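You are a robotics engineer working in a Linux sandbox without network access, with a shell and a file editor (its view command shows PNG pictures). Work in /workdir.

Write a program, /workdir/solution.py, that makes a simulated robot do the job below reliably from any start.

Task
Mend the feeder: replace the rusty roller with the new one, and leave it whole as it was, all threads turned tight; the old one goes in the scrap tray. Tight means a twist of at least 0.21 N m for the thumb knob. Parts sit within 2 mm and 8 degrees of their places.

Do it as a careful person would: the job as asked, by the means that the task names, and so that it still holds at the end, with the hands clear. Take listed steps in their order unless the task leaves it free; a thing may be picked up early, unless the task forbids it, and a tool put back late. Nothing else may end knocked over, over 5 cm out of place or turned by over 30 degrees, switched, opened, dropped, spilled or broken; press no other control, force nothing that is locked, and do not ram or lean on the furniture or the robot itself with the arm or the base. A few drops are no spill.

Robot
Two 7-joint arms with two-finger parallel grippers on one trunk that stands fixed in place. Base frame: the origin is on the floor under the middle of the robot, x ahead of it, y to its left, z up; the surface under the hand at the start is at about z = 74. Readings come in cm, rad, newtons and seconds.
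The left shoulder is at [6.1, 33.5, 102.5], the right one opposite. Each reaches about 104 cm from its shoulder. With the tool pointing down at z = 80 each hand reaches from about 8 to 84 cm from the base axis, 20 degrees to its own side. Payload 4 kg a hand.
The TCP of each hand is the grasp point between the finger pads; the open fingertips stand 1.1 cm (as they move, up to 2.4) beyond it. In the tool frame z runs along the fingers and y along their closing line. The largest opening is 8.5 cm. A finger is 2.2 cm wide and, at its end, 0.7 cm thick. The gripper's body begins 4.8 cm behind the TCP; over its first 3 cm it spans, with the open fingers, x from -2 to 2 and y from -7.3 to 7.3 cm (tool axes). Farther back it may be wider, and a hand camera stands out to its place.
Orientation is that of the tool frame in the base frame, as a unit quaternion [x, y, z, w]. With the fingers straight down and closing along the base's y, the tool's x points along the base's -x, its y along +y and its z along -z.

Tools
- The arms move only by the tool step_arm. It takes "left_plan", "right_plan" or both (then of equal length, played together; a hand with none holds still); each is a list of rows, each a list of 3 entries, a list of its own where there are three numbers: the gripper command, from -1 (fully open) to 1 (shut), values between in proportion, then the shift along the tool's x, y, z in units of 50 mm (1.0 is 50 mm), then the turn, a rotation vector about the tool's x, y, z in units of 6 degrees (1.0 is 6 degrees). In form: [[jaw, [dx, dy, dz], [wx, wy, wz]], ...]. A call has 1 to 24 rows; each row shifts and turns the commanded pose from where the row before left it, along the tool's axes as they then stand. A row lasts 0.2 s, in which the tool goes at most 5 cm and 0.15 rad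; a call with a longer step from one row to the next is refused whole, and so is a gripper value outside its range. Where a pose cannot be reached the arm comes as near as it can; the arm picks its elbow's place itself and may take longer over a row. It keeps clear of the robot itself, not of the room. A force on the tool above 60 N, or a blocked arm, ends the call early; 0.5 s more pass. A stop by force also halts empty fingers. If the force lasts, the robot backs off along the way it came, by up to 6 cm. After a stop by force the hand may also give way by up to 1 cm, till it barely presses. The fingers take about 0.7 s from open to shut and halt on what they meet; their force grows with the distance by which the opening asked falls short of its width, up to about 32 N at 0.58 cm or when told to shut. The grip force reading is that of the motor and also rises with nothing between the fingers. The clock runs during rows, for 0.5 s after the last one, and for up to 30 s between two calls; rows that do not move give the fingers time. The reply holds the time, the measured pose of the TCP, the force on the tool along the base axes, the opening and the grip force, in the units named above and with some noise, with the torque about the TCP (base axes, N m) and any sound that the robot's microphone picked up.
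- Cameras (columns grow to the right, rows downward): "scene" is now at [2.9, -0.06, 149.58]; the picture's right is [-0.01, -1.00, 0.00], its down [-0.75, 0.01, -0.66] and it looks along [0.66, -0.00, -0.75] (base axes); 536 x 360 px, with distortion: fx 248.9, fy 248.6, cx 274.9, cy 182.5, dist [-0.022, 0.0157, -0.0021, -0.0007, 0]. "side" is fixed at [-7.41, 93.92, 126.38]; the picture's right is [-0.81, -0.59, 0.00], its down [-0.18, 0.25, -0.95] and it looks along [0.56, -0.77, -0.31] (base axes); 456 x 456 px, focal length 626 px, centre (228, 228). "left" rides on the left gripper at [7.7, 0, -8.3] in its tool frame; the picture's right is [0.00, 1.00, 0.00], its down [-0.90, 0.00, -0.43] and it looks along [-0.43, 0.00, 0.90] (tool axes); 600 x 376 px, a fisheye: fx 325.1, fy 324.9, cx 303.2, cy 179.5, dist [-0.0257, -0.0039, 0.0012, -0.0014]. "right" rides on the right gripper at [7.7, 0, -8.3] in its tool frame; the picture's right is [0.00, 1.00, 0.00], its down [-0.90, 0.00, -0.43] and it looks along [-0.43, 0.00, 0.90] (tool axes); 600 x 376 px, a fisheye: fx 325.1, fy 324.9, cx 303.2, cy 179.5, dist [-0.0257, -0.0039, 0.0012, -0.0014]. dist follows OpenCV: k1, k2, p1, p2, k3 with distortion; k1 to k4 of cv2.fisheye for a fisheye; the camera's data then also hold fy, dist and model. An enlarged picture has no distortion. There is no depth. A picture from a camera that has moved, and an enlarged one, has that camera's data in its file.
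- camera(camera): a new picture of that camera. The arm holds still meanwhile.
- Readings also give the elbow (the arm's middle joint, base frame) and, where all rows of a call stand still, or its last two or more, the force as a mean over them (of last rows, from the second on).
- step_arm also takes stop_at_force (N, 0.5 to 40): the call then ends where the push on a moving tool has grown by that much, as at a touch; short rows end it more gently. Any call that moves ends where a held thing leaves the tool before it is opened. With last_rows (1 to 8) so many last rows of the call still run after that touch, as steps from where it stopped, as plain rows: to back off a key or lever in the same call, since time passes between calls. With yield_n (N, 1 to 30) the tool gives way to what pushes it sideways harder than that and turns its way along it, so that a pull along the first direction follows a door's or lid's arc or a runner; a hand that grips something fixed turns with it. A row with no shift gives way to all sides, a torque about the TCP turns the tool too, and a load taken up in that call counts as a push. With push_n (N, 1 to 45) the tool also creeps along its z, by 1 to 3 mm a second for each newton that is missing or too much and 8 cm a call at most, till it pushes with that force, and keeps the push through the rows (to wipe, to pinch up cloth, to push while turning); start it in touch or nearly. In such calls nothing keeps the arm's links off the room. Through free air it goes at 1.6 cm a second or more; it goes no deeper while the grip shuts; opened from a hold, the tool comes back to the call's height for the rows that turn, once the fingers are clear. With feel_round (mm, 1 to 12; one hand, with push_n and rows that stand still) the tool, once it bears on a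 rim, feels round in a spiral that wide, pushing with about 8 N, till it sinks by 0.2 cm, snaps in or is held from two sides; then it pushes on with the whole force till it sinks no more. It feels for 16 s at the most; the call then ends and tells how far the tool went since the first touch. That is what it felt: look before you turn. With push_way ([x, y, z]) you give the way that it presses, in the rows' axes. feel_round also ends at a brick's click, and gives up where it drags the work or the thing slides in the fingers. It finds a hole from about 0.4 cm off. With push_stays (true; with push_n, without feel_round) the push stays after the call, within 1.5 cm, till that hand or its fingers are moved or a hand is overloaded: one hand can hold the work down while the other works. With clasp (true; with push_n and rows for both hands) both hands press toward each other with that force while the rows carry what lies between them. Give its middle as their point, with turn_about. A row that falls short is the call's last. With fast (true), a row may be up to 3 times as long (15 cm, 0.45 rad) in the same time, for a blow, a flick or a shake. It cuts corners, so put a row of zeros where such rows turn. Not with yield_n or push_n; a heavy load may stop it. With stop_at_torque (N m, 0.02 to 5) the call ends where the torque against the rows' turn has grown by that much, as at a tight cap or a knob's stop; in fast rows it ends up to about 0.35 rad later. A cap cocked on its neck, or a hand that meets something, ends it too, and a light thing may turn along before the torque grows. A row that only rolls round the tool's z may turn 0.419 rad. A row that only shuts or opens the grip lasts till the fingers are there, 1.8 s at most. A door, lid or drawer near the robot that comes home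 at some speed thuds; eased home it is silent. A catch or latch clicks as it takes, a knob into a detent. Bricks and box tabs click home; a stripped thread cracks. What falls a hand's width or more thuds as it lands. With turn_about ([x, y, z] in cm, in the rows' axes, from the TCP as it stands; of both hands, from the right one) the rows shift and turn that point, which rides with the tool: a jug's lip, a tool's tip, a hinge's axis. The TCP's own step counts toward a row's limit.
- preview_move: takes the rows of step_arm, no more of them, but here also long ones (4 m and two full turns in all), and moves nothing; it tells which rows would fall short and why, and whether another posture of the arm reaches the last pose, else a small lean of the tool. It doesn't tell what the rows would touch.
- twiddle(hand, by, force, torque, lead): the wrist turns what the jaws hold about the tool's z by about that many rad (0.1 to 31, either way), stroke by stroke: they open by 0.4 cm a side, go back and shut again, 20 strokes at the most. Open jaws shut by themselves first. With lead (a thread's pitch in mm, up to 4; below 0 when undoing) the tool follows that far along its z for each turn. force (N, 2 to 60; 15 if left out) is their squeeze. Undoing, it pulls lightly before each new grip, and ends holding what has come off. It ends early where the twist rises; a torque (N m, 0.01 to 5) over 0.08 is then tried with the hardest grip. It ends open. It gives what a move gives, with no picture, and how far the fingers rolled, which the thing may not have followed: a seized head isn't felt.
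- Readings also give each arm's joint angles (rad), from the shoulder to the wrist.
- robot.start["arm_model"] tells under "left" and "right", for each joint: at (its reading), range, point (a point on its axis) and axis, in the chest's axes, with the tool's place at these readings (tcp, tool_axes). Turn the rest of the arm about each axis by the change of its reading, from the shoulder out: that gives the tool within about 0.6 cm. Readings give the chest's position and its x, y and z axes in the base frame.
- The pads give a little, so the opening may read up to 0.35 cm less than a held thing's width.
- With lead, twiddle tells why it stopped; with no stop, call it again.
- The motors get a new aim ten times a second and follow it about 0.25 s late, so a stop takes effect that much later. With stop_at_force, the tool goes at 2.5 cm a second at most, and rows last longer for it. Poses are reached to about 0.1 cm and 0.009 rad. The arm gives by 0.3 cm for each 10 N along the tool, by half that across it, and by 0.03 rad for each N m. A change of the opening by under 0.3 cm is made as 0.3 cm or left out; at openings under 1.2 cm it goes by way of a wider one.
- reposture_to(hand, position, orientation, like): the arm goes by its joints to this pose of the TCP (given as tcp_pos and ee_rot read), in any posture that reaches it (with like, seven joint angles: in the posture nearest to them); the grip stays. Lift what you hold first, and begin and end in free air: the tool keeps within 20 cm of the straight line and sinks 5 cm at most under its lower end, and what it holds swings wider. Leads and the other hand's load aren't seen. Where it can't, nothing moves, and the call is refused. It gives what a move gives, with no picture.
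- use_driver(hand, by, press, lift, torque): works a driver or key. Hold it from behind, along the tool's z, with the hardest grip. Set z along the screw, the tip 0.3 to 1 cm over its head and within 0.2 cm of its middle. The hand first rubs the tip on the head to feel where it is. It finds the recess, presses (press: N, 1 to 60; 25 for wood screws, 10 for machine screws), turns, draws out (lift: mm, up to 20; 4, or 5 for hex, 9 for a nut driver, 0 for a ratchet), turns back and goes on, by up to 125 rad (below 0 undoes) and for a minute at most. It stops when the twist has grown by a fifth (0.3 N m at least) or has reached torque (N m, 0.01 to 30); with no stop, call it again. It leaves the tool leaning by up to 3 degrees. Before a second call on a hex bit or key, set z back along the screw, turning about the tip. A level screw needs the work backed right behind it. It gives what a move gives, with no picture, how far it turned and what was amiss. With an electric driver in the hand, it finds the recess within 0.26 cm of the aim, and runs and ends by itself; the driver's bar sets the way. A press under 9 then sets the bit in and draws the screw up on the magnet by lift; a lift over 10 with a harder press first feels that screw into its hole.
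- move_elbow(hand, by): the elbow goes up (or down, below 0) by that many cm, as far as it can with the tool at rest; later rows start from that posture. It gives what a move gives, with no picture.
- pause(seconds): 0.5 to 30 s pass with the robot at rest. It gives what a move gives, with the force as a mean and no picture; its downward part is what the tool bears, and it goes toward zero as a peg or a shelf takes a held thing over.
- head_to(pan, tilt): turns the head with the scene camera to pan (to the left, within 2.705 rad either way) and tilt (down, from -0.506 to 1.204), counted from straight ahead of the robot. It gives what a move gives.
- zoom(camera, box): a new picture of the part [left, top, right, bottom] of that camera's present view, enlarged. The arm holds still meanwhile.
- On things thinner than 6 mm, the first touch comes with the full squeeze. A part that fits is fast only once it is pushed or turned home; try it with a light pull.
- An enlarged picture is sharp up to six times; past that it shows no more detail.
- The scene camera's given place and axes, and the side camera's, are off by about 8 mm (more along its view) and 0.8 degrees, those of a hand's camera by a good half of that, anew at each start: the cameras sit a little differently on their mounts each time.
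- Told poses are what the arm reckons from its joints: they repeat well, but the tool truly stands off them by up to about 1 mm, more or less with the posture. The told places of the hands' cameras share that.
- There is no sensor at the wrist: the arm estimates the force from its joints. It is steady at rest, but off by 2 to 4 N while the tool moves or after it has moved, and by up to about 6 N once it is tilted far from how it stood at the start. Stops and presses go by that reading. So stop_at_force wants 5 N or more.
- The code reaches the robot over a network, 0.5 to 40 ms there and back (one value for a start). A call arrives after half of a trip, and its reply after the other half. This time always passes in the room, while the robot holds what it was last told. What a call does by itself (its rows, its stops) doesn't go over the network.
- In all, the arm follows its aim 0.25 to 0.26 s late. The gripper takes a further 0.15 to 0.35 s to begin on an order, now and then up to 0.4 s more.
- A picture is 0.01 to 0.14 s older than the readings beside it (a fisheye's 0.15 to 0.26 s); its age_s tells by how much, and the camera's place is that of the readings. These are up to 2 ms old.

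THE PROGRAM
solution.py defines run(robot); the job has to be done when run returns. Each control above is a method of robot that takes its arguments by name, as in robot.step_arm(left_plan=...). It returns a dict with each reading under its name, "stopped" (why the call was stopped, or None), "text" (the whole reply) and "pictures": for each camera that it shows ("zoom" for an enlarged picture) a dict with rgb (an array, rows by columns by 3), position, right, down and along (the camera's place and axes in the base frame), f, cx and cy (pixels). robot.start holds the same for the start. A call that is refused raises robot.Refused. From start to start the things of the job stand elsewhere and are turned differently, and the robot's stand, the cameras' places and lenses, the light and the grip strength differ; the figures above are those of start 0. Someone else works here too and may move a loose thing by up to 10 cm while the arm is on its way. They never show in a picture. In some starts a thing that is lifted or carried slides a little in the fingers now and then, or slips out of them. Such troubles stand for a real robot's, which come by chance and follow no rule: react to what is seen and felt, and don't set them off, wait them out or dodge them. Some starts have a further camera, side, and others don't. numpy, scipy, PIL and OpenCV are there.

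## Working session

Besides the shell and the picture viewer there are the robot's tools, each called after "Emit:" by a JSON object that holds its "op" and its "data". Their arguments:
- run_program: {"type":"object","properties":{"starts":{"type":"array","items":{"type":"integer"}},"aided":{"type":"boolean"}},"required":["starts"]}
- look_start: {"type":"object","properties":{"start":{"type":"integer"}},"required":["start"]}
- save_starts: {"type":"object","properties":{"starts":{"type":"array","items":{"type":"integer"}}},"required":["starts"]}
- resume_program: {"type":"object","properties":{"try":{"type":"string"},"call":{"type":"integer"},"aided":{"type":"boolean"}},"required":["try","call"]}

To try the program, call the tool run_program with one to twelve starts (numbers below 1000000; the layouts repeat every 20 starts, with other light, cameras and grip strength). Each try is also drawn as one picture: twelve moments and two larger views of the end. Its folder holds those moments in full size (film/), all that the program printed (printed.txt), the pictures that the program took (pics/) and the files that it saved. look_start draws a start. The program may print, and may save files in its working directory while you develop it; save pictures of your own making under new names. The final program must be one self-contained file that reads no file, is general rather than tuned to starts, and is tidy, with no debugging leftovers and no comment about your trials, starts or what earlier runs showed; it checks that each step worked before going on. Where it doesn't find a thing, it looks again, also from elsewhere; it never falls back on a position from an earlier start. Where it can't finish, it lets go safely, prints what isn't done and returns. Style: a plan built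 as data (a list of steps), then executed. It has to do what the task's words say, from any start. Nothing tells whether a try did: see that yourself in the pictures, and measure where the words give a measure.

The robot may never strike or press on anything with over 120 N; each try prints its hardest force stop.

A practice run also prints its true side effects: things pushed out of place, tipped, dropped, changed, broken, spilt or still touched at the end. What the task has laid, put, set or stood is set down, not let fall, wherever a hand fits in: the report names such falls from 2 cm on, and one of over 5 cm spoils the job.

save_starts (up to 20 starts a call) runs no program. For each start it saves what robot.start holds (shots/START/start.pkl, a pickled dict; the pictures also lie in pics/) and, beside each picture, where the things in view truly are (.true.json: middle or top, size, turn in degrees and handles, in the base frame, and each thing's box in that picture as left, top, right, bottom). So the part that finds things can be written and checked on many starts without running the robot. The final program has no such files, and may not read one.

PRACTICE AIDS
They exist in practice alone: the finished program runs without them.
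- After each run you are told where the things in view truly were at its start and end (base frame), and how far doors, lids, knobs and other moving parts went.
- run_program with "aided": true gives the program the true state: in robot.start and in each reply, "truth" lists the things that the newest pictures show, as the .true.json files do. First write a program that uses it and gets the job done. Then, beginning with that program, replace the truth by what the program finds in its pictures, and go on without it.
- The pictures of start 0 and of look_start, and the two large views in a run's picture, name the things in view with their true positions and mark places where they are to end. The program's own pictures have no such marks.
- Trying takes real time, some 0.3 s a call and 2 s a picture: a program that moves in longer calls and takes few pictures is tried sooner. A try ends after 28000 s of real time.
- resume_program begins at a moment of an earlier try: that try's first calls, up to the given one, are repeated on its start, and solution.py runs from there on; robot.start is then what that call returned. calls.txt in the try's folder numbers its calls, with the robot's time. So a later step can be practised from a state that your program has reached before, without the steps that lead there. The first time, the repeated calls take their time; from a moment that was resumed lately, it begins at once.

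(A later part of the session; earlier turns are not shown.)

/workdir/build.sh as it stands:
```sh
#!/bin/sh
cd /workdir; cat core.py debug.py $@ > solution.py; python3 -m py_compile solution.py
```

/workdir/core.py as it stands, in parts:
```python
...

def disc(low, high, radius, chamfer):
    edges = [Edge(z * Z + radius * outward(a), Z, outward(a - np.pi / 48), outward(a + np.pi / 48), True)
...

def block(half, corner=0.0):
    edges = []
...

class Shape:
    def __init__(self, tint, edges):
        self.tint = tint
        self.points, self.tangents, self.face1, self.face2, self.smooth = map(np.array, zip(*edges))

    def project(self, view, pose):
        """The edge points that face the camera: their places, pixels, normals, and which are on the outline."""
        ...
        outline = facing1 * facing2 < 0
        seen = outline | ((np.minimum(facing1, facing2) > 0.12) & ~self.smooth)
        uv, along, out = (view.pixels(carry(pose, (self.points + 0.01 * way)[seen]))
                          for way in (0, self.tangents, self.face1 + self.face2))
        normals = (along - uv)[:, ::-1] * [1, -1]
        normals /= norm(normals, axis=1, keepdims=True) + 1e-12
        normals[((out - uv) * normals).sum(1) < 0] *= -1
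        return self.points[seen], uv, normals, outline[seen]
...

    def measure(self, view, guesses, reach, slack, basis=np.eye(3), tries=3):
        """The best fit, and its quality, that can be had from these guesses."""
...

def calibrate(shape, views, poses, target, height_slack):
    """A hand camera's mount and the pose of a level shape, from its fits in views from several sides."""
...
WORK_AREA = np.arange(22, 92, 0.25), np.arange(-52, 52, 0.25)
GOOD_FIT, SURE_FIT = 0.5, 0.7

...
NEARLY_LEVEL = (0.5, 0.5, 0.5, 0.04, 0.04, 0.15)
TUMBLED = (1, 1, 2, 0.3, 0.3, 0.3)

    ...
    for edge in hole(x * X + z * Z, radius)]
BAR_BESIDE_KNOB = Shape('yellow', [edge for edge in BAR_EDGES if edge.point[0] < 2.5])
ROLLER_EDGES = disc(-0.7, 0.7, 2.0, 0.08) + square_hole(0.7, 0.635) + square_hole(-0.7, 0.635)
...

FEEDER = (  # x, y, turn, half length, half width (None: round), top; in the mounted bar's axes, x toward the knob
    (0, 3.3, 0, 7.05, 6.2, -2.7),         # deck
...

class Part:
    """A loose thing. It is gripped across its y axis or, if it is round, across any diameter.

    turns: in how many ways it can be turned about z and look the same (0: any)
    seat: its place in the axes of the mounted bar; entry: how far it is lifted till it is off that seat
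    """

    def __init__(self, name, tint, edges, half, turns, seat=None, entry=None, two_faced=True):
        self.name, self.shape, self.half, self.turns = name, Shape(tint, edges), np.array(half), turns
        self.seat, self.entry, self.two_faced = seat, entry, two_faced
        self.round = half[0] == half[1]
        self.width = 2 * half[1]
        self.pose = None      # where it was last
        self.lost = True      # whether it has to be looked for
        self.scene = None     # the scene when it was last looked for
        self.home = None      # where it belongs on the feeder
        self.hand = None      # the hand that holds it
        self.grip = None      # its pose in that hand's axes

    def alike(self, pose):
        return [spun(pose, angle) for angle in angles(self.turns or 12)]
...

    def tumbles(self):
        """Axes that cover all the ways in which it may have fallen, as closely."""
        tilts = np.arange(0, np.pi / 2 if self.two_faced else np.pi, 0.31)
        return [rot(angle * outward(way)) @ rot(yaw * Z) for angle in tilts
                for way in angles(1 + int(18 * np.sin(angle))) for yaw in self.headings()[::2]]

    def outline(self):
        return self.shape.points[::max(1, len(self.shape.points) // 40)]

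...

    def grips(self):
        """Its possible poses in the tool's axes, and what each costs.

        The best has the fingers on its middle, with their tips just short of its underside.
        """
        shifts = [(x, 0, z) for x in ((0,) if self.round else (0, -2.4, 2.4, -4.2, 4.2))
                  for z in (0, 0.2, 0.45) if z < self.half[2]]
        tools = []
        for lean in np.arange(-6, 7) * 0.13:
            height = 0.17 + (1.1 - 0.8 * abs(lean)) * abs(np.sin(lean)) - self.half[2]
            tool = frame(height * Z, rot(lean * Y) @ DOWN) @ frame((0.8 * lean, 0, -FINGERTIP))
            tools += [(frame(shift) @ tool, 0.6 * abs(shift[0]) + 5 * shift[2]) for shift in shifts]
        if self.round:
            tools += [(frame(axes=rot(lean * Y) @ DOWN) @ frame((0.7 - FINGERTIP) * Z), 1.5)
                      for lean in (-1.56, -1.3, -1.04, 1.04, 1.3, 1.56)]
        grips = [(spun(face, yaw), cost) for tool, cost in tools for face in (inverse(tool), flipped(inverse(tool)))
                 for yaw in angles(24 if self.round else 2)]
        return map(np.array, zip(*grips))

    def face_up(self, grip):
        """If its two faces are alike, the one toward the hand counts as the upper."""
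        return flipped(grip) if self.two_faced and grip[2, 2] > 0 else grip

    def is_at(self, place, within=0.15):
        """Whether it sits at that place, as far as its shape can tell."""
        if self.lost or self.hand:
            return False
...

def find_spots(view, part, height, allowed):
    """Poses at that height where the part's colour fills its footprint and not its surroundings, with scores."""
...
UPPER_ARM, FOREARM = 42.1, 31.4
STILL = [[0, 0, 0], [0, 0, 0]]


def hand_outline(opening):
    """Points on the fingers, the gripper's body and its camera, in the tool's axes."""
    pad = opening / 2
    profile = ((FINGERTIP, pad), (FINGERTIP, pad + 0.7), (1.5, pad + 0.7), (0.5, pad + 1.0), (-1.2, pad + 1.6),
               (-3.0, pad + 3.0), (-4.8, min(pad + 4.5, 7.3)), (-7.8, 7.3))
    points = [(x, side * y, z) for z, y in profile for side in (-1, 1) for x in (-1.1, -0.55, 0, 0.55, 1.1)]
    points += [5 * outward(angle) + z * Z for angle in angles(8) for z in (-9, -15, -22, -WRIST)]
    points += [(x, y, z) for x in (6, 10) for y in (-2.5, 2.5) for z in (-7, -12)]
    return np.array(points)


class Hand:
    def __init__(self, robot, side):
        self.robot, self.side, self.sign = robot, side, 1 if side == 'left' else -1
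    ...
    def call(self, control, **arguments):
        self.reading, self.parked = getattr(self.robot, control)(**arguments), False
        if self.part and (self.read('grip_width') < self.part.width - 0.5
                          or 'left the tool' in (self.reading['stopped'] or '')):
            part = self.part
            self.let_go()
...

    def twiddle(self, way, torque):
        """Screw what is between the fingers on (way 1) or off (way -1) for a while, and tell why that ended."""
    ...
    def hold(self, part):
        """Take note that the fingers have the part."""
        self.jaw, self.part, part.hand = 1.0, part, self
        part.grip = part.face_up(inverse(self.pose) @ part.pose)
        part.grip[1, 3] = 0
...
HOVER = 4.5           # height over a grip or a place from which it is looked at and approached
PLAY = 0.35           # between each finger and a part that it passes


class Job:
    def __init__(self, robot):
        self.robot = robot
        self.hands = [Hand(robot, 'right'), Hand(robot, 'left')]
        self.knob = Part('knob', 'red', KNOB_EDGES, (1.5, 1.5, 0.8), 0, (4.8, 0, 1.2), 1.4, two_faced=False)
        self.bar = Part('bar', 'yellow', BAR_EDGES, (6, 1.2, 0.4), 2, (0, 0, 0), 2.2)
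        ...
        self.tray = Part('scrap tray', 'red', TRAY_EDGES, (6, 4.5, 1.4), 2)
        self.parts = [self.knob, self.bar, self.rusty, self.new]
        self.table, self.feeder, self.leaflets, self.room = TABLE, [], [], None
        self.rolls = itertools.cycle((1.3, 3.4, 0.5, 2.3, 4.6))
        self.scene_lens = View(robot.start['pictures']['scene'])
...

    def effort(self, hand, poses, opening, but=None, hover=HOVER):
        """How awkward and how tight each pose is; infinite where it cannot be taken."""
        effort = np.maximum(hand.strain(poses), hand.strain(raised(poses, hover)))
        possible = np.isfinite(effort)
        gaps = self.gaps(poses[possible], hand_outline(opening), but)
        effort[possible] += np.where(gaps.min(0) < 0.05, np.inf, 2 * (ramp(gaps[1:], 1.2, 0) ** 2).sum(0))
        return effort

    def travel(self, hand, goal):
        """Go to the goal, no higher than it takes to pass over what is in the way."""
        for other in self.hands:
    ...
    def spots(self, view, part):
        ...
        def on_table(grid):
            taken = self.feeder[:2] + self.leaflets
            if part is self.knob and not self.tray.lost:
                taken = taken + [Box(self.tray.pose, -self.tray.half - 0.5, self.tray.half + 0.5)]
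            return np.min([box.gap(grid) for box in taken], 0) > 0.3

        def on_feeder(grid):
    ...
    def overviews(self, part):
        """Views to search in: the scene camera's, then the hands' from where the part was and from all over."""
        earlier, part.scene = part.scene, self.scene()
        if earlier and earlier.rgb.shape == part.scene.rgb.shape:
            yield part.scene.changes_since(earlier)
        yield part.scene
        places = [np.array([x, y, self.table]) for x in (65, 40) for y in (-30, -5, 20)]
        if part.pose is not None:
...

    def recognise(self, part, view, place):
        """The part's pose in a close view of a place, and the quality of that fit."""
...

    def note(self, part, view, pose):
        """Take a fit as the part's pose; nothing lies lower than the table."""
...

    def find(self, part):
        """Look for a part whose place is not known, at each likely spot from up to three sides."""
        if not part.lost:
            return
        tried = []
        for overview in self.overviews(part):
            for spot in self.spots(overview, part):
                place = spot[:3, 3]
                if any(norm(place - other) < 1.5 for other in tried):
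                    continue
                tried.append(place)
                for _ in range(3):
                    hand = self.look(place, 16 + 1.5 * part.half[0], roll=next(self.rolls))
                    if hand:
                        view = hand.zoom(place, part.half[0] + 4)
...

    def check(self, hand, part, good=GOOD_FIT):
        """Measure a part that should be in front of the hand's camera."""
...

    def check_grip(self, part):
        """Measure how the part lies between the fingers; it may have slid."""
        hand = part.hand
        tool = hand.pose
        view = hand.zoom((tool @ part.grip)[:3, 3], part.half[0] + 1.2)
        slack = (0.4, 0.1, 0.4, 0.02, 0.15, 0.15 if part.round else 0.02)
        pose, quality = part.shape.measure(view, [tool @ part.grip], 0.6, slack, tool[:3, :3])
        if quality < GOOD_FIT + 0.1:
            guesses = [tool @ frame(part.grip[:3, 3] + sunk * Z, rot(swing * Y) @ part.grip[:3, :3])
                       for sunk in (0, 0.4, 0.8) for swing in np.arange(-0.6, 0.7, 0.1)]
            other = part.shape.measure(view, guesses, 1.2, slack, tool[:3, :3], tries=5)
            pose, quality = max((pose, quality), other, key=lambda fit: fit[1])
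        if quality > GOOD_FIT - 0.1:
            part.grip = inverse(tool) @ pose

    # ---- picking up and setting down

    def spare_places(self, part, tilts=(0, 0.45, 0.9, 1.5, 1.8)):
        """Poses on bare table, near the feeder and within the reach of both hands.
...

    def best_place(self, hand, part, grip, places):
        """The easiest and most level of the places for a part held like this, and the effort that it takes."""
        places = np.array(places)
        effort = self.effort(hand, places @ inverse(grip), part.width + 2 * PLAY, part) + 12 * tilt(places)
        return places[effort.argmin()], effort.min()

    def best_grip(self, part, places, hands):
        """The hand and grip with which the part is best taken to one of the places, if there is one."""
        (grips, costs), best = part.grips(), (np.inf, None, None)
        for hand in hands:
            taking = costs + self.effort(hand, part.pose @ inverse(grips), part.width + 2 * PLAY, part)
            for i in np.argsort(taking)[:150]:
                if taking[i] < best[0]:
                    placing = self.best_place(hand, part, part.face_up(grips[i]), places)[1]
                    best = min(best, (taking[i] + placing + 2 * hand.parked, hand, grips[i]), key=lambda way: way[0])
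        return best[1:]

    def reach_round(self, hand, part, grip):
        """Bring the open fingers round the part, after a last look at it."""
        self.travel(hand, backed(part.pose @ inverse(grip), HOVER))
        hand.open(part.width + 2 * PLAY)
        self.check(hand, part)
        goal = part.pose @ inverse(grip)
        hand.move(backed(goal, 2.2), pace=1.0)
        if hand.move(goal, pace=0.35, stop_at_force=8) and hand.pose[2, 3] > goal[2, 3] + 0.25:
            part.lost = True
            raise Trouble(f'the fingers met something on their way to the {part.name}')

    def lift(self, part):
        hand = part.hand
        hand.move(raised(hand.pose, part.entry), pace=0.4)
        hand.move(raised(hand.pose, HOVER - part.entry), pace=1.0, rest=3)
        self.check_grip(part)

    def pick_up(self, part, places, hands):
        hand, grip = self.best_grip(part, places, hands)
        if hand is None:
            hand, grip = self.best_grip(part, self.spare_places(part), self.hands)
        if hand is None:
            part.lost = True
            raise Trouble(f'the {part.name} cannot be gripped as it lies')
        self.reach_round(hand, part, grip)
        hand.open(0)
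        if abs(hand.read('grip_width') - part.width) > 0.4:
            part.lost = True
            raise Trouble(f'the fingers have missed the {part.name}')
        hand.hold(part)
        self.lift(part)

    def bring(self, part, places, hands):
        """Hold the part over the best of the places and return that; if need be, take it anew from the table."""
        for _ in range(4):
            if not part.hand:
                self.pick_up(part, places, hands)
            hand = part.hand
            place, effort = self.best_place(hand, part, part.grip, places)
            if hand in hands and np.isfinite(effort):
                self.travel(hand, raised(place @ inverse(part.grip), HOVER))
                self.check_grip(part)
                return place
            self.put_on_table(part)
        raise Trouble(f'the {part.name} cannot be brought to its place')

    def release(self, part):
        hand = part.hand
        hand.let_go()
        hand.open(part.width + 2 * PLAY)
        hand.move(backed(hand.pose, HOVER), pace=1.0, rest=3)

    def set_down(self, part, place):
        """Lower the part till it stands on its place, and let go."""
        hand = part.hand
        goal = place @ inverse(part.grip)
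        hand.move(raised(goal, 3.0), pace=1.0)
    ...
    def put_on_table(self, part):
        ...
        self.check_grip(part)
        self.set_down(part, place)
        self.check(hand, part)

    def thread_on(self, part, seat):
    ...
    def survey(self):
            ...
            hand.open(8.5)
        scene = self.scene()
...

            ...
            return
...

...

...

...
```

```bash
cd /workdir && cp core.py dev/core_v2.py && python3 - <<'E'
s = open('core.py').read()
def rep(a, b, n=1):
    global s
    assert s.count(a) == n, (s.count(a), a)
    s = s.replace(a, b)
def between(a, b, new):
    global s
    i = s.index(a); j = s.index(b, i)
    s = s[:i] + new + s[j:]

# ---- shapes
between('def disc(low', 'def block(', '''def wall(heights, radius):
    return [Edge(z * Z + radius * outward(a), Z, outward(a - np.pi / 48), outward(a + np.pi / 48), True)
            for a in angles(48) for z in heights]


def disc(low, high, radius, chamfer):
    edges = wall(np.linspace(low, high, 6)[1:-1], radius)
    for z, side in ((low, -1), (high, 1)):
        edges += ring(z * Z, radius - chamfer, side * np.pi / 2, side * np.pi / 4)
        edges += ring((z - side * chamfer) * Z, radius, side * np.pi / 4, 0)
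    return edges


''')
rep('''class Shape:
    def __init__(self, tint, edges):
        self.tint = tint
''', '''class Shape:
    """Edges and a colour. What lies under a brim (height, radius) only shows where it stands out beyond it."""

    def __init__(self, tint, edges, brim=None):
        self.tint, self.brim = tint, brim
''')
rep('''        seen = outline | ((np.minimum(facing1, facing2) > 0.12) & ~self.smooth)
''', '''        seen = outline | ((np.minimum(facing1, facing2) > 0.12) & ~self.smooth)
        if self.brim:
            under = self.brim[0] - self.points[:, 2:]
            covered = norm((self.points + sight * under / sight[:, 2:])[:, :2], axis=1) < self.brim[1]
            seen &= ~((under[:, 0] > 0.05) & covered & (self.face1 != self.face2).any(1))
''')
between('    def measure(self, view, guesses', 'def calibrate(', '''    def fits(self, view, guesses, reach, slack, basis=np.eye(3), tries=3):
        """Poses, each with its quality, that can be had from the best few of these guesses."""
        return [self.refine(view, start, slack, basis, reaches)
                for start in self.slide(view, guesses, reach)[:tries]
                for reaches in ((0.5, 0.3, 0.15, 0.08, 0.05, 0.04), (0.15, 0.08, 0.05, 0.04))]

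    def measure(self, *arguments, **options):
        return max(self.fits(*arguments, **options), key=lambda fit: fit[1])

    def likeness(self, view, pose, quality):
        """The quality of a fit, lessened where the colour is missing inside the outline or goes on outside it."""
        _, uv, normals, outline = self.project(view, pose)
        aside = 0.25 * view.scale(pose[:3, 3]) * normals
        inner, outer = (sample(view.tint(self.tint), (uv + side * aside)[None, outline]).mean() for side in (-1, 1))
        return quality * view.shows(uv).mean() * ramp(inner, 0.1, 0.5) - 0.2 * outer


''')
between('BAR_BESIDE_KNOB = ', 'FEEDER = (', '''BAR = Shape('yellow', BAR_EDGES)
BAR_BESIDE_KNOB = Shape('yellow', [edge for edge in BAR_EDGES if edge.point[0] < 2.5])
ROLLER_EDGES = disc(-0.7, 0.7, 2.0, 0.08) + square_hole(0.7, 0.635) + square_hole(-0.7, 0.635)
RUSTY_ROLLER, NEW_ROLLER = Shape('rust', ROLLER_EDGES), Shape('grey', ROLLER_EDGES)
KNOB = Shape('red', disc(-0.3, 0.8, 1.49, 0.09) + hole(0.8 * Z, 0.325) + hole(-0.8 * Z, 0.325)
             + wall((-0.45, -0.6, -0.75), 0.76) + ring(-0.8 * Z, 0.76, -np.pi / 2, 0), brim=(-0.3, 1.49))
TRAY = Shape('red', block(np.array([6, 4.5, 1.4]), corner=1.2))

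''')
between('class Part:', '    def alike(self', '''class Part:
    """A loose thing. It is gripped square to its x axis or, if it is round, across any diameter.

    turns: in how many ways it can be turned about z and look the same (0: any)
    seat: its place in the axes of the mounted bar; entry: how far it is lifted till it is off that seat
    """

    def __init__(self, name, shape, half, turns, seat=None, entry=None):
        self.name, self.shape, self.half, self.turns = name, shape, np.array(half), turns
        self.seat, self.entry = seat, entry
        self.round, self.two_faced, self.width = half[0] == half[1], not shape.brim, 2 * half[1]
        self.pose = None      # where it was last
        self.lost = True      # whether it has to be looked for
        self.scene = None     # the scene when it was first looked for
        self.home = None      # where it belongs on the feeder
        self.hand = None      # the hand that holds it
        self.grip = None      # its pose in that hand's axes
        self.misses = 0       # how often the fingers have failed to get it

''')
between('    def tumbles(self', '    def outline(self', '''    def tumbles(self):
        """Axes that cover all the ways in which it may have fallen, as closely."""
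        tilts = np.arange(0, np.pi / 2 if self.two_faced else np.pi, 0.31)
        ways = [rot(angle * outward(way)) @ rot(yaw * Z) for angle in tilts
                for way in angles(1 + int(18 * np.sin(angle))) for yaw in self.headings()[::2]]
        return [axes for axes in ways if self.round or abs(axes[2, 0]) < 0.7]

''')
between('    def grips(self):', '    def face_up(', '''    def grips(self):
        """Its possible poses in the tool's axes, and what each costs.

        The best has the fingers square on its middle, with their tips just short of its underside.
        """
        tools = []
        for roll in angles(2 if self.round else 12):
            face, depth = frame(axes=rot(roll * X)), abs(rot(roll * X)[2]) @ self.half
            shifts = [(x, 0, z) for x in ((0,) if self.round else (0, -2.4, 2.4, -4.2, 4.2))
                      for z in (0, 0.2, 0.45, 1.0) if z < depth]
            odd = 3 * abs(np.sin(2 * roll)) + 2 * abs(np.sin(roll))
            for lean in np.arange(-6, 7) * 0.13:
                height = 0.17 + (1.1 - 0.8 * abs(lean)) * abs(np.sin(lean)) - depth
                tool = frame(height * Z, rot(lean * Y) @ DOWN) @ frame((0.8 * lean, 0, -FINGERTIP))
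                tools += [(face @ frame(shift) @ tool, odd + 0.6 * abs(shift[0]) + 5 * shift[2]) for shift in shifts]
            if self.round:
                tools += [(face @ frame(axes=rot(lean * Y) @ DOWN) @ frame((0.7 - FINGERTIP) * Z), 1.5)
                          for lean in (-1.56, -1.3, -1.04, 1.04, 1.3, 1.56)]
        grips = [(spun(inverse(tool), yaw), cost) for tool, cost in tools for yaw in angles(24 if self.round else 2)]
        return map(np.array, zip(*grips))

    def opening(self, grips):
        """How far the fingers open to pass it."""
        return 2 * PLAY + (self.width if self.round else 2 * abs(grips[..., 1, 1:3]) @ self.half[1:])

''')

# ---- hand
between('def hand_outline(', 'class Hand:', '''def hand_outline(opening):
    """Points on the fingers, the gripper's body and its camera, in the tool's axes, for one or many openings."""
    profile = ((FINGERTIP, 0), (FINGERTIP, 0.7), (1.5, 0.7), (0.5, 1.0), (-1.2, 1.6), (-3.0, 3.0), (-4.8, 4.5))
    fingers = [(x, y, z) for z, y in profile for x in (-1.1, -0.55, 0, 0.55, 1.1)]
    finger = np.array(fingers) + np.multiply.outer(opening, Y / 2)[..., None, :]
    finger[..., 1] = finger[..., 1].clip(0, 7.3)
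    body = [(x, y, -7.8) for x in (-2, 0, 2) for y in (-7.3, 7.3)]
    body += [5 * outward(angle) + z * Z for angle in angles(8) for z in (-9, -15, -22, -WRIST)]
    body += [(x, y, z) for x in (6, 10) for y in (-2.5, 2.5) for z in (-7, -12)]
    return np.concatenate([finger, finger * (1, -1, 1), body + 0 * finger[..., :1, :]], -2)


''')
rep('''        if self.part and (self.read('grip_width') < self.part.width - 0.5
                          or 'left the tool' in (self.reading['stopped'] or '')):
''', '''        if self.part and (self.read('grip_width') < EMPTY or 'left the tool' in (self.reading['stopped'] or '')):
''')
rep('''STILL = [[0, 0, 0], [0, 0, 0]]
''', '''PLAY = 0.35           # between each finger and a part that it passes
EMPTY = 0.45          # fingers that shut farther hold nothing
STILL = [[0, 0, 0], [0, 0, 0]]
''')
rep('''PLAY = 0.35           # between each finger and a part that it passes


class Job''', '''

class Job''')
rep('''    def twiddle(self, way''', '''    def loosen(self):
        """Open the fingers a little, if they are shut."""
        if self.jaw == 1:
            self.open(self.read('grip_width') + 2 * PLAY + 0.1)

    def twiddle(self, way''')

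# ---- job
between("        self.knob = Part(", "        self.parts = [", '''        self.knob = Part('knob', KNOB, (1.5, 1.5, 0.8), 0, (4.8, 0, 1.2), 1.4)
        self.bar = Part('bar', BAR, (6, 1.2, 0.4), 2, (0, 0, 0), 2.2)
        self.rusty = Part('rusty roller', RUSTY_ROLLER, (2, 2, 0.7), 4, (0, 0, -1.2), 2.3)
        self.new = Part('new roller', NEW_ROLLER, (2, 2, 0.7), 4, (0, 0, -1.2), 2.3)
        self.tray = Part('scrap tray', TRAY, (6, 4.5, 1.4), 2)
''')
rep('''        self.rolls = itertools''', '''        self.undone = False
        self.rolls = itertools''')
between('    def effort(self', '    def travel(self', '''    def effort(self, hand, poses, opening, but=None, hover=HOVER):
        """How awkward and how tight each pose is; infinite where it cannot be taken."""
        effort = np.maximum(hand.strain(poses), hand.strain(raised(poses, hover)))
        possible = np.isfinite(effort)
        gaps = self.gaps(poses[possible], hand_outline(np.broadcast_to(opening, len(poses))[possible]), but)
        clear = (gaps[0] > 0.05) & (gaps[1:] > 0.12 + 0.15 * (but.misses if but else 0)).all(0)
        effort[possible] += np.where(clear, 2 * (ramp(gaps, 1.2, 0) ** 2).sum(0), np.inf)
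        return effort

''')
rep('''            taken = self.feeder[:2] + self.leaflets
            if part is self.knob and not self.tray.lost:
                taken = taken + [Box(self.tray.pose, -self.tray.half - 0.5, self.tray.half + 0.5)]
            return np.min([box.gap(grid) for box in taken], 0) > 0.3
''', '''            return np.min([box.gap(grid) for box in self.feeder[:2] + self.leaflets], 0) > 0.3
''')
rep('''        earlier, part.scene = part.scene, self.scene()
        if earlier and earlier.rgb.shape == part.scene.rgb.shape:
            yield part.scene.changes_since(earlier)
        yield part.scene
''', '''        scene = self.scene()
        if part.scene and part.scene.rgb.shape == scene.rgb.shape:
            yield scene.changes_since(part.scene)
        part.scene = part.scene or scene
        yield scene
''')
between('    def recognise(self', '    def note(self', '''    def suggest(self, part, view, place):
        """The few different poses of the part that best explain a close view of a place."""
        shape, fits = part.shape, []
        if place[2] < self.table + 2:
            fits += shape.fits(view, [frame(place, rot(yaw * Z)) for yaw in part.headings()], 4, LEVEL)
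        if part is not self.tray:
            fallen = [frame(place + height * Z, axes) for height in (0, 2) for axes in part.tumbles()]
            fits += shape.fits(view, fallen, 4, TUMBLED, tries=16)
        poses = []
        for pose, _ in sorted(fits, key=lambda fit: -shape.likeness(view, *fit)):
            if len(poses) < 5 and not any(part.resembles(pose, other, 0.3) for other in poses):
                turns = [spun(pose, angle) for angle in (part.headings() if part.round else [0])]
                poses.append(shape.measure(view, turns, 0.3, NEARLY_LEVEL, tries=6)[0])
        return poses

    def judge(self, part, views, pose):
        """How well a pose of the part agrees with two of the views, and the pose as the better one shows it."""
        verdicts = []
        for view in views:
            fit = part.shape.measure(view, [pose], 0.3, CLOSE)
            verdicts.append((part.shape.likeness(view, *fit) - ramp(norm(fit[0] - pose), 0.3, 1.3), view, fit[0]))
        (first, view, pose), (second, _, _) = sorted(verdicts, key=lambda verdict: -verdict[0])[:2]
        sunk, support = self.table - part.underside(pose), self.gaps(pose[None], part.shape.points, part).min()
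        return (first + 2 * second) / 3 - 0.4 * ramp(sunk, 0.2, 0.6) - 0.15 * ramp(support, 0.25, 0.6), view, pose

    def recognise(self, part, place):
        """Look closely at a place from two or three sides, and tell whether the part was found there."""
        views, poses = [], []
        for roll in itertools.islice(self.rolls, 5):
            hand = self.look(place, 16 + 1.5 * part.half[0], roll=roll)
            if not hand:
                continue
            views.append(hand.zoom(place, part.half[0] + 4))
            poses += self.suggest(part, views[-1], place)
            if len(views) > 1:
                score, view, pose = max((self.judge(part, views, pose) for pose in poses), key=lambda j: j[0])
                if score > GOOD_FIT - 0.1 * (len(views) - 2):
                    self.note(part, view, pose)
                    return True
                if len(views) > 2:
                    break
        return False

''')
between('    def find(self', '    def check(self', '''    def find(self, part):
        """Look for a part whose place is not known."""
        if not part.lost:
            return
        tried = []
        for overview in self.overviews(part):
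            for place in (spot[:3, 3] for spot in self.spots(overview, part)):
                if all(norm(place - other) > 1.5 for other in tried):
                    tried.append(place)
                    if self.recognise(part, place):
                        return
        raise Trouble(f'the {part.name} was not found')

''')
between('    def is_at(self', 'def find_spots(', '''    def resembles(self, pose, other, within):
        """Whether two poses are the same, as far as its shape can tell."""
        shift, turn = min((difference(alike, other) for alike in self.alike(pose)), key=lambda d: norm(d[1]))
        return norm(shift) < within and norm(turn[:3 if self.turns else 2]) < 6 * DEGREE

    def is_at(self, place, within=0.15):
        return not (self.lost or self.hand) and self.resembles(place, self.pose, within)


''')
rep('''TUMBLED = ''', '''CLOSE = (0.1, 0.1, 0.1, 0.02, 0.02, 0.02)
TUMBLED = ''')
rep('GOOD_FIT, SURE_FIT = 0.5, 0.7', 'GOOD_FIT = 0.5')
rep("itertools.cycle((1.3, 3.4, 0.5, 2.3, 4.6))", "itertools.cycle((0.6, 2.7, 1.3, 3.6, 5.0))")

between('    def check_grip(self', '    # ---- picking up', '''    def check_grip(self, part):
        """Measure how the part lies between the fingers; it may have slid."""
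        hand = part.hand
        tool = hand.pose
        view = hand.zoom((tool @ part.grip)[:3, 3], part.half[0] + 1.2)
        rolls = [0] if part.held_square() else np.arange(-3, 4) * 0.3
        slack = (0.4, 0.1, 0.4, 0.02 + np.ptp(rolls) / 8, 0.15, 0.15 if part.round else 0.02)
        pose, quality = part.shape.measure(view, [tool @ part.grip], 0.6, slack, tool[:3, :3])
        if quality < GOOD_FIT + 0.1:
            guesses = [tool @ frame(part.grip[:3, 3] + sunk * Z, rot(swing * Y) @ part.grip[:3, :3] @ rot(roll * X))
                       for sunk in (0, 0.4, 0.8) for swing in np.arange(-0.6, 0.7, 0.1) for roll in rolls]
            other = part.shape.measure(view, guesses, 1.2, slack, tool[:3, :3], tries=5)
            pose, quality = max((pose, quality), other, key=lambda fit: fit[1])
        if quality > GOOD_FIT - 0.1:
            part.grip = part.face_up(inverse(tool) @ pose)

''')
rep('''    def resembles(self''', '''    def held_square(self):
        return abs(self.grip[1, 2]) < 0.15

    def resembles(self''')
rep("tilts=(0, 0.45, 0.9, 1.5, 1.8)", "tilts=(0, 0.55, 1.1, 1.5, 1.85, 2.3, 2.75)")
between('    def best_place(self', '    def lift(self', '''    def best_place(self, hand, part, grip, places):
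        """The easiest and most level of the places for a part held like this, and the effort that it takes."""
        places = np.array(places)
        effort = self.effort(hand, places @ inverse(grip), part.opening(grip), part)
        effort += np.interp(tilt(places), (0, 0.5, 1.1, 1.5, 1.9, 2.3), (0, 4, 6, 16, 17, 40))
        return places[effort.argmin()], effort.min()

    def best_grip(self, part, places, hands):
        """The hand and grip with which the part is best taken to one of the places, if there is one."""
        (grips, costs), best = part.grips(), (np.inf, None, None)
        overhang = -min(box.gap(carry(raised(part.pose, 1), part.shape.points)).min() for box in self.feeder[:2])
        for hand in hands if overhang < 0.1 else []:
            taking = costs + self.effort(hand, part.pose @ inverse(grips), part.opening(grips), part)
            for i in np.argsort(taking)[:200]:
                if taking[i] < best[0]:
                    placing = self.best_place(hand, part, part.face_up(grips[i]), places)[1]
                    best = min(best, (taking[i] + placing + 2 * hand.parked, hand, grips[i]), key=lambda way: way[0])
        return best[1:]

    def drag(self, part):
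        """Pull a part that cannot be gripped toward the open, with shut fingers pressed on it."""
        points, ways = carry(part.pose, part.shape.points), outward(angles(24) + heading(part.pose[:3, 0]))
        room = sum(self.gaps(np.array([frame(step * way + 0.4 * Z) for way in ways]), points, part)[1:]
                   .min(0).clip(-1, 1.5) for step in (0.5, 1, 1.5, 2, 3, 4))
        shift = frame(3.5 * ways[room.argmax()])
        tips = [part.pose[:3, 3] + x * part.pose[:3, 0] for x in ((0,) if part.round else (0, -2, 2, -4, 4))]
        tips = [(*tip[:2], points[norm((points - tip)[:, :2], axis=1) < 1.4, 2].max()) for tip in tips]
        poses = np.array([frame(tip, hand_axes(yaw, lean)) @ frame(-FINGERTIP * Z) for tip in tips
                          for yaw in angles(12) for lean in (0 * Z, *0.3 * outward(angles(6)))])
        part.misses = 0
        efforts = np.array([self.effort(hand, poses, 0, part) + self.effort(hand, shift @ poses, 0, part).clip(0, 9)
                            for hand in self.hands])
        if not np.isfinite(efforts.min()):
            return
        hand, goal = self.hands[efforts.min(1).argmin()], poses[efforts.min(0).argmin()]
        self.travel(hand, raised(goal, 3))
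        hand.open(0)
        if hand.move(raised(goal, -1.5), pace=0.25, stop_at_force=5):
            hand.move(shift @ hand.pose, pace=0.3, push_n=7)
        hand.move(raised(hand.pose, 3), pace=0.6)

    def reach_round(self, hand, part, grip):
        """Bring the open fingers round the part, after a last look at it, and tell whether they got there."""
        self.travel(hand, backed(part.pose @ inverse(grip), HOVER))
        hand.open(part.opening(grip))
        self.check(hand, part)
        goal = part.pose @ inverse(grip)
        met = hand.move(backed(goal, HOVER - 1), goal, pace=0.4, stop_at_force=8)
        return not met or hand.pose[2, 3] < goal[2, 3] + 0.25

''')
between('    def pick_up(self', '    def set_down(', '''    def pick_up(self, part, places, hands):
        hand, grip = self.best_grip(part, places, hands)
        if hand is None:
            hand, grip = self.best_grip(part, self.spare_places(part), self.hands)
        if hand is None:
            self.drag(part)
            part.lost = True
            raise Trouble(f'the {part.name} could not be gripped as it lay')
        if self.reach_round(hand, part, grip):
            hand.open(0)
            width = hand.read('grip_width')
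            if abs(width + 2 * PLAY - part.opening(grip)) < 0.4 or (width > EMPTY and abs(grip[1, 2]) > 0.1):
                hand.hold(part)
                return self.lift(part)
        part.lost, part.misses = True, part.misses + 1
        raise Trouble(f'the fingers have missed the {part.name}')

    def bring(self, part, places, hands):
        """Hold the part over the best of the places and return that; if need be, take it anew from the table."""
        for _ in range(4):
            if not part.hand:
                self.find(part)
                self.pick_up(part, places, hands)
            hand = part.hand
            place, effort = self.best_place(hand, part, part.grip, places)
            if hand in hands and np.isfinite(effort) and part.held_square():
                self.travel(hand, raised(place @ inverse(part.grip), HOVER))
                self.check_grip(part)
                return place
            self.put_on_table(part)
        raise Trouble(f'the {part.name} cannot be brought to its place')

    def release(self, part):
        hand = part.hand
        hand.let_go()
        hand.loosen()
        hand.move(backed(hand.pose, HOVER), pace=1.0, rest=3)

''')
rep('''        self.set_down(part, place)
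        self.check(hand, part)

    def thread_on''', '''        self.set_down(part, place)
        part.lost = True

    def thread_on''')
rep('''        self.jaw, self.part, part.hand = 1.0, part, self
''', '''        self.jaw, self.part, part.hand, part.misses = 1.0, part, self, 0
''')
between('    def unscrew(self', '    def note_shaft(', '''    def unscrew(self, knob):
        self.find(knob)
        if self.undone or not self.on_stud():
            return
        hand = self.grip_on_stud()
        start = hand.pose
        for _ in range(6):
            self.undone = 'come off' in hand.twiddle(-1, 0.6)
            knob.pose = raised(knob.pose, hand.pose[2, 3] - start[2, 3])
            start = hand.pose
            if self.undone:
                hand.hold(knob)
                hand.play([STILL])
                return self.lift(knob)
        raise Trouble('the knob does not come off')

    def put_aside(self, part):
        self.find(part)
        place = self.bring(part, self.spare_places(part, tilts=[0]), self.hands)
        hand = part.hand
        self.set_down(part, place)
        self.check(hand, part)

''')
rep('''                hand.open(max(hand.read('grip_width') + 2 * PLAY * (hand.jaw == 1), 4.25 * (1 - hand.jaw)))
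''', '''                hand.loosen()
''')
rep('''                hand.move(raised(hand.pose, 3.5), pace=0.6)
''', '''                hand.move(backed(hand.pose, 3.5), pace=0.6)
''')
rep('''    Step('unscrew the knob',''', '''    Step('find the scrap tray', Job.find, 'tray'),
    Step('unscrew the knob',''')
rep("TRIES = 8", "TRIES = 10")
open('core.py', 'w').write(s)

s = open('debug.py').read()
between('def _rec(', "_wrap('best_grip'", '''_judge = Job.judge
def _j(self, part, views, pose):
    o = _judge(self, part, views, pose); _T.setdefault('jud', []).append(o); return o
Job.judge = _j
_suggest = Job.suggest
def _s(self, part, view, place):
    t0 = _time.time(); _T['quiet'] = 1; o = _suggest(self, part, view, place); _T['quiet'] = 0
    t = _T['truth'].get(_NAMES.get(part.name, part.name)); t = t[0] if t else None
    _T.setdefault('rec', []).append(dict(n=_T['n'], part=part.name, place=place, wood=view.wood, cam=view.pose, truth=t, home=self.bar.home, call=_T.get('call', 0)))
    dbg('     suggest %.1fs' % (_time.time() - t0)); _T['quiet'] = 1
    return o
Job.suggest = _s
def _rec(j, o, p, place):
    _T['quiet'] = 0; _T['call'] = _T.get('call', 0) + 1
    t = _T['truth'].get(_NAMES.get(p.name, p.name)); jud = _T.pop('jud', None)
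    if jud:
        sc, v, pose = max(jud, key=lambda x: x[0]); _draw(p.shape, v, pose, sc, 'rec')
        dbg('     REC', p.name, o, 's %.2f' % sc, _p(pose), '| true', t and (t[0]['centre'], t[0]['yaw'], t[0]['tilt'], t[1]))
_wrap('recognise', _rec)
_wrap('drag', lambda j, o, p: dbg('#####   DRAG', p.name))
''')
between('_measure = Shape.measure', 'def _truth(', '''_measure = Shape.measure
def _draw(self, view, pose, q, who):
    im = np.clip(view.rgb[..., ::-1] * (130.0 / view.wood[2]), 0, 255).astype(np.uint8).copy()
    m = self.match(view, pose, 0.04)
    if m:
        for u, w, d in zip(view.pixels(carry(pose, m.points)), m.weights, m.misses(pose)):
            cv2.circle(im, tuple(int(c) for c in np.round(u * 16)), 18, (0, 255, 0) if w > 0.5 and abs(d) < 0.03 else (255, 0, 255), -1, cv2.LINE_AA, 4)
    cv2.putText(im, '%d %s q %.2f' % (_T['n'], who, q), (5, 50), 0, 0.9, (0, 255, 255), 2)
    cv2.imwrite('%s_%03d.jpg' % ('rec' if who == 'rec' else 'fit', _T['n']), im)
def _m(self, view, guesses, *a, **k):
    pose, q = _measure(self, view, guesses, *a, **k)
    if not _T.get('quiet'):
        dbg('     fit', self.tint, len(guesses), 'q %.2f' % q, _p(pose)); _draw(self, view, pose, q, _sys._getframe(1).f_code.co_name)
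    return pose, q
Shape.measure = _m
''')
s = s.replace("_log = open('log.txt', 'w')", "_log = open('log.txt', 'w'); np.set_printoptions(suppress=True)")
open('debug.py', 'w').write(s)
E
./build.sh; cat > dev/t8.py <<'E'
# offline: single-view suggestions on recorded views
import sys, glob, pickle, time; sys.path[:0]=['/workdir','/workdir/dev']
from core import *
from io_ import load
class R: pass
r=R(); r.start=pickle.load(open('/workdir/shots/0/start.pkl','rb'))
def job(rec):
    j=Job(r); j.place_feeder(rec['home'])
    for p in j.parts: p.lost=True
    return j
def view(d, rec, k):
    fs=sorted(glob.glob(d+'/pics/*.json'))
    for f in fs:
        p=None
        import json
        c=json.load(open(f))
        if 'position' in c and norm(np.array(c['position'])-rec['cam'][:3,3])<1.2 and np.array(c['along'])@rec['cam'][:3,2]>0.9995 and np.array(c['right'])@rec['cam'][:3,0]>0.9995:
            yield f
if __name__=='__main__':
    d='/workdir/runs/021_start50'
    print(sorted(glob.glob(d+'/pics/*'))[:8], open(d+'/calls.txt').read()[:600])
E
python3 dev/t8.py
```

```text
['/workdir/runs/021_start50/pics/000_left.json', '/workdir/runs/021_start50/pics/000_left.png', '/workdir/runs/021_start50/pics/000_right.json', '/workdir/runs/021_start50/pics/000_right.png', '/workdir/runs/021_start50/pics/000_scene.json', '/workdir/runs/021_start50/pics/000_scene.png', '/workdir/runs/021_start50/pics/000_side.json', '/workdir/runs/021_start50/pics/000_side.png'] 1 4.0 s reposture_to
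2 7.2 s reposture_to
3 7.3 s zoom
4 7.3 s zoom
5 11.6 s step_arm
6 11.7 s zoom
7 13.9 s step_arm
8 13.9 s zoom
9 18.0 s step_arm
10 18.0 s zoom
11 20.1 s step_arm
12 20.1 s zoom
13 22.5 s step_arm
14 24.4 s step_arm
15 25.5 s step_arm
16 30.7 s step_arm
17 32.0 s step_arm
18 36.0 s step_arm
19 40.4 s step_arm
20 40.4 s zoom
21 42.7 s step_arm
22 42.7 s zoom
23 46.7 s step_arm
24 46.8 s zoom
25 48.8 s step_arm
26 48.9 s zoom
27 53.2 s step_arm
28 53.2 s zoom
29 57.2 s step_arm
30 58.8 s step_arm
31 58.8 s zoom
32 61.8 s step_arm
33 137.8 s twiddle
34 208.3 s twiddle
35 275.
```

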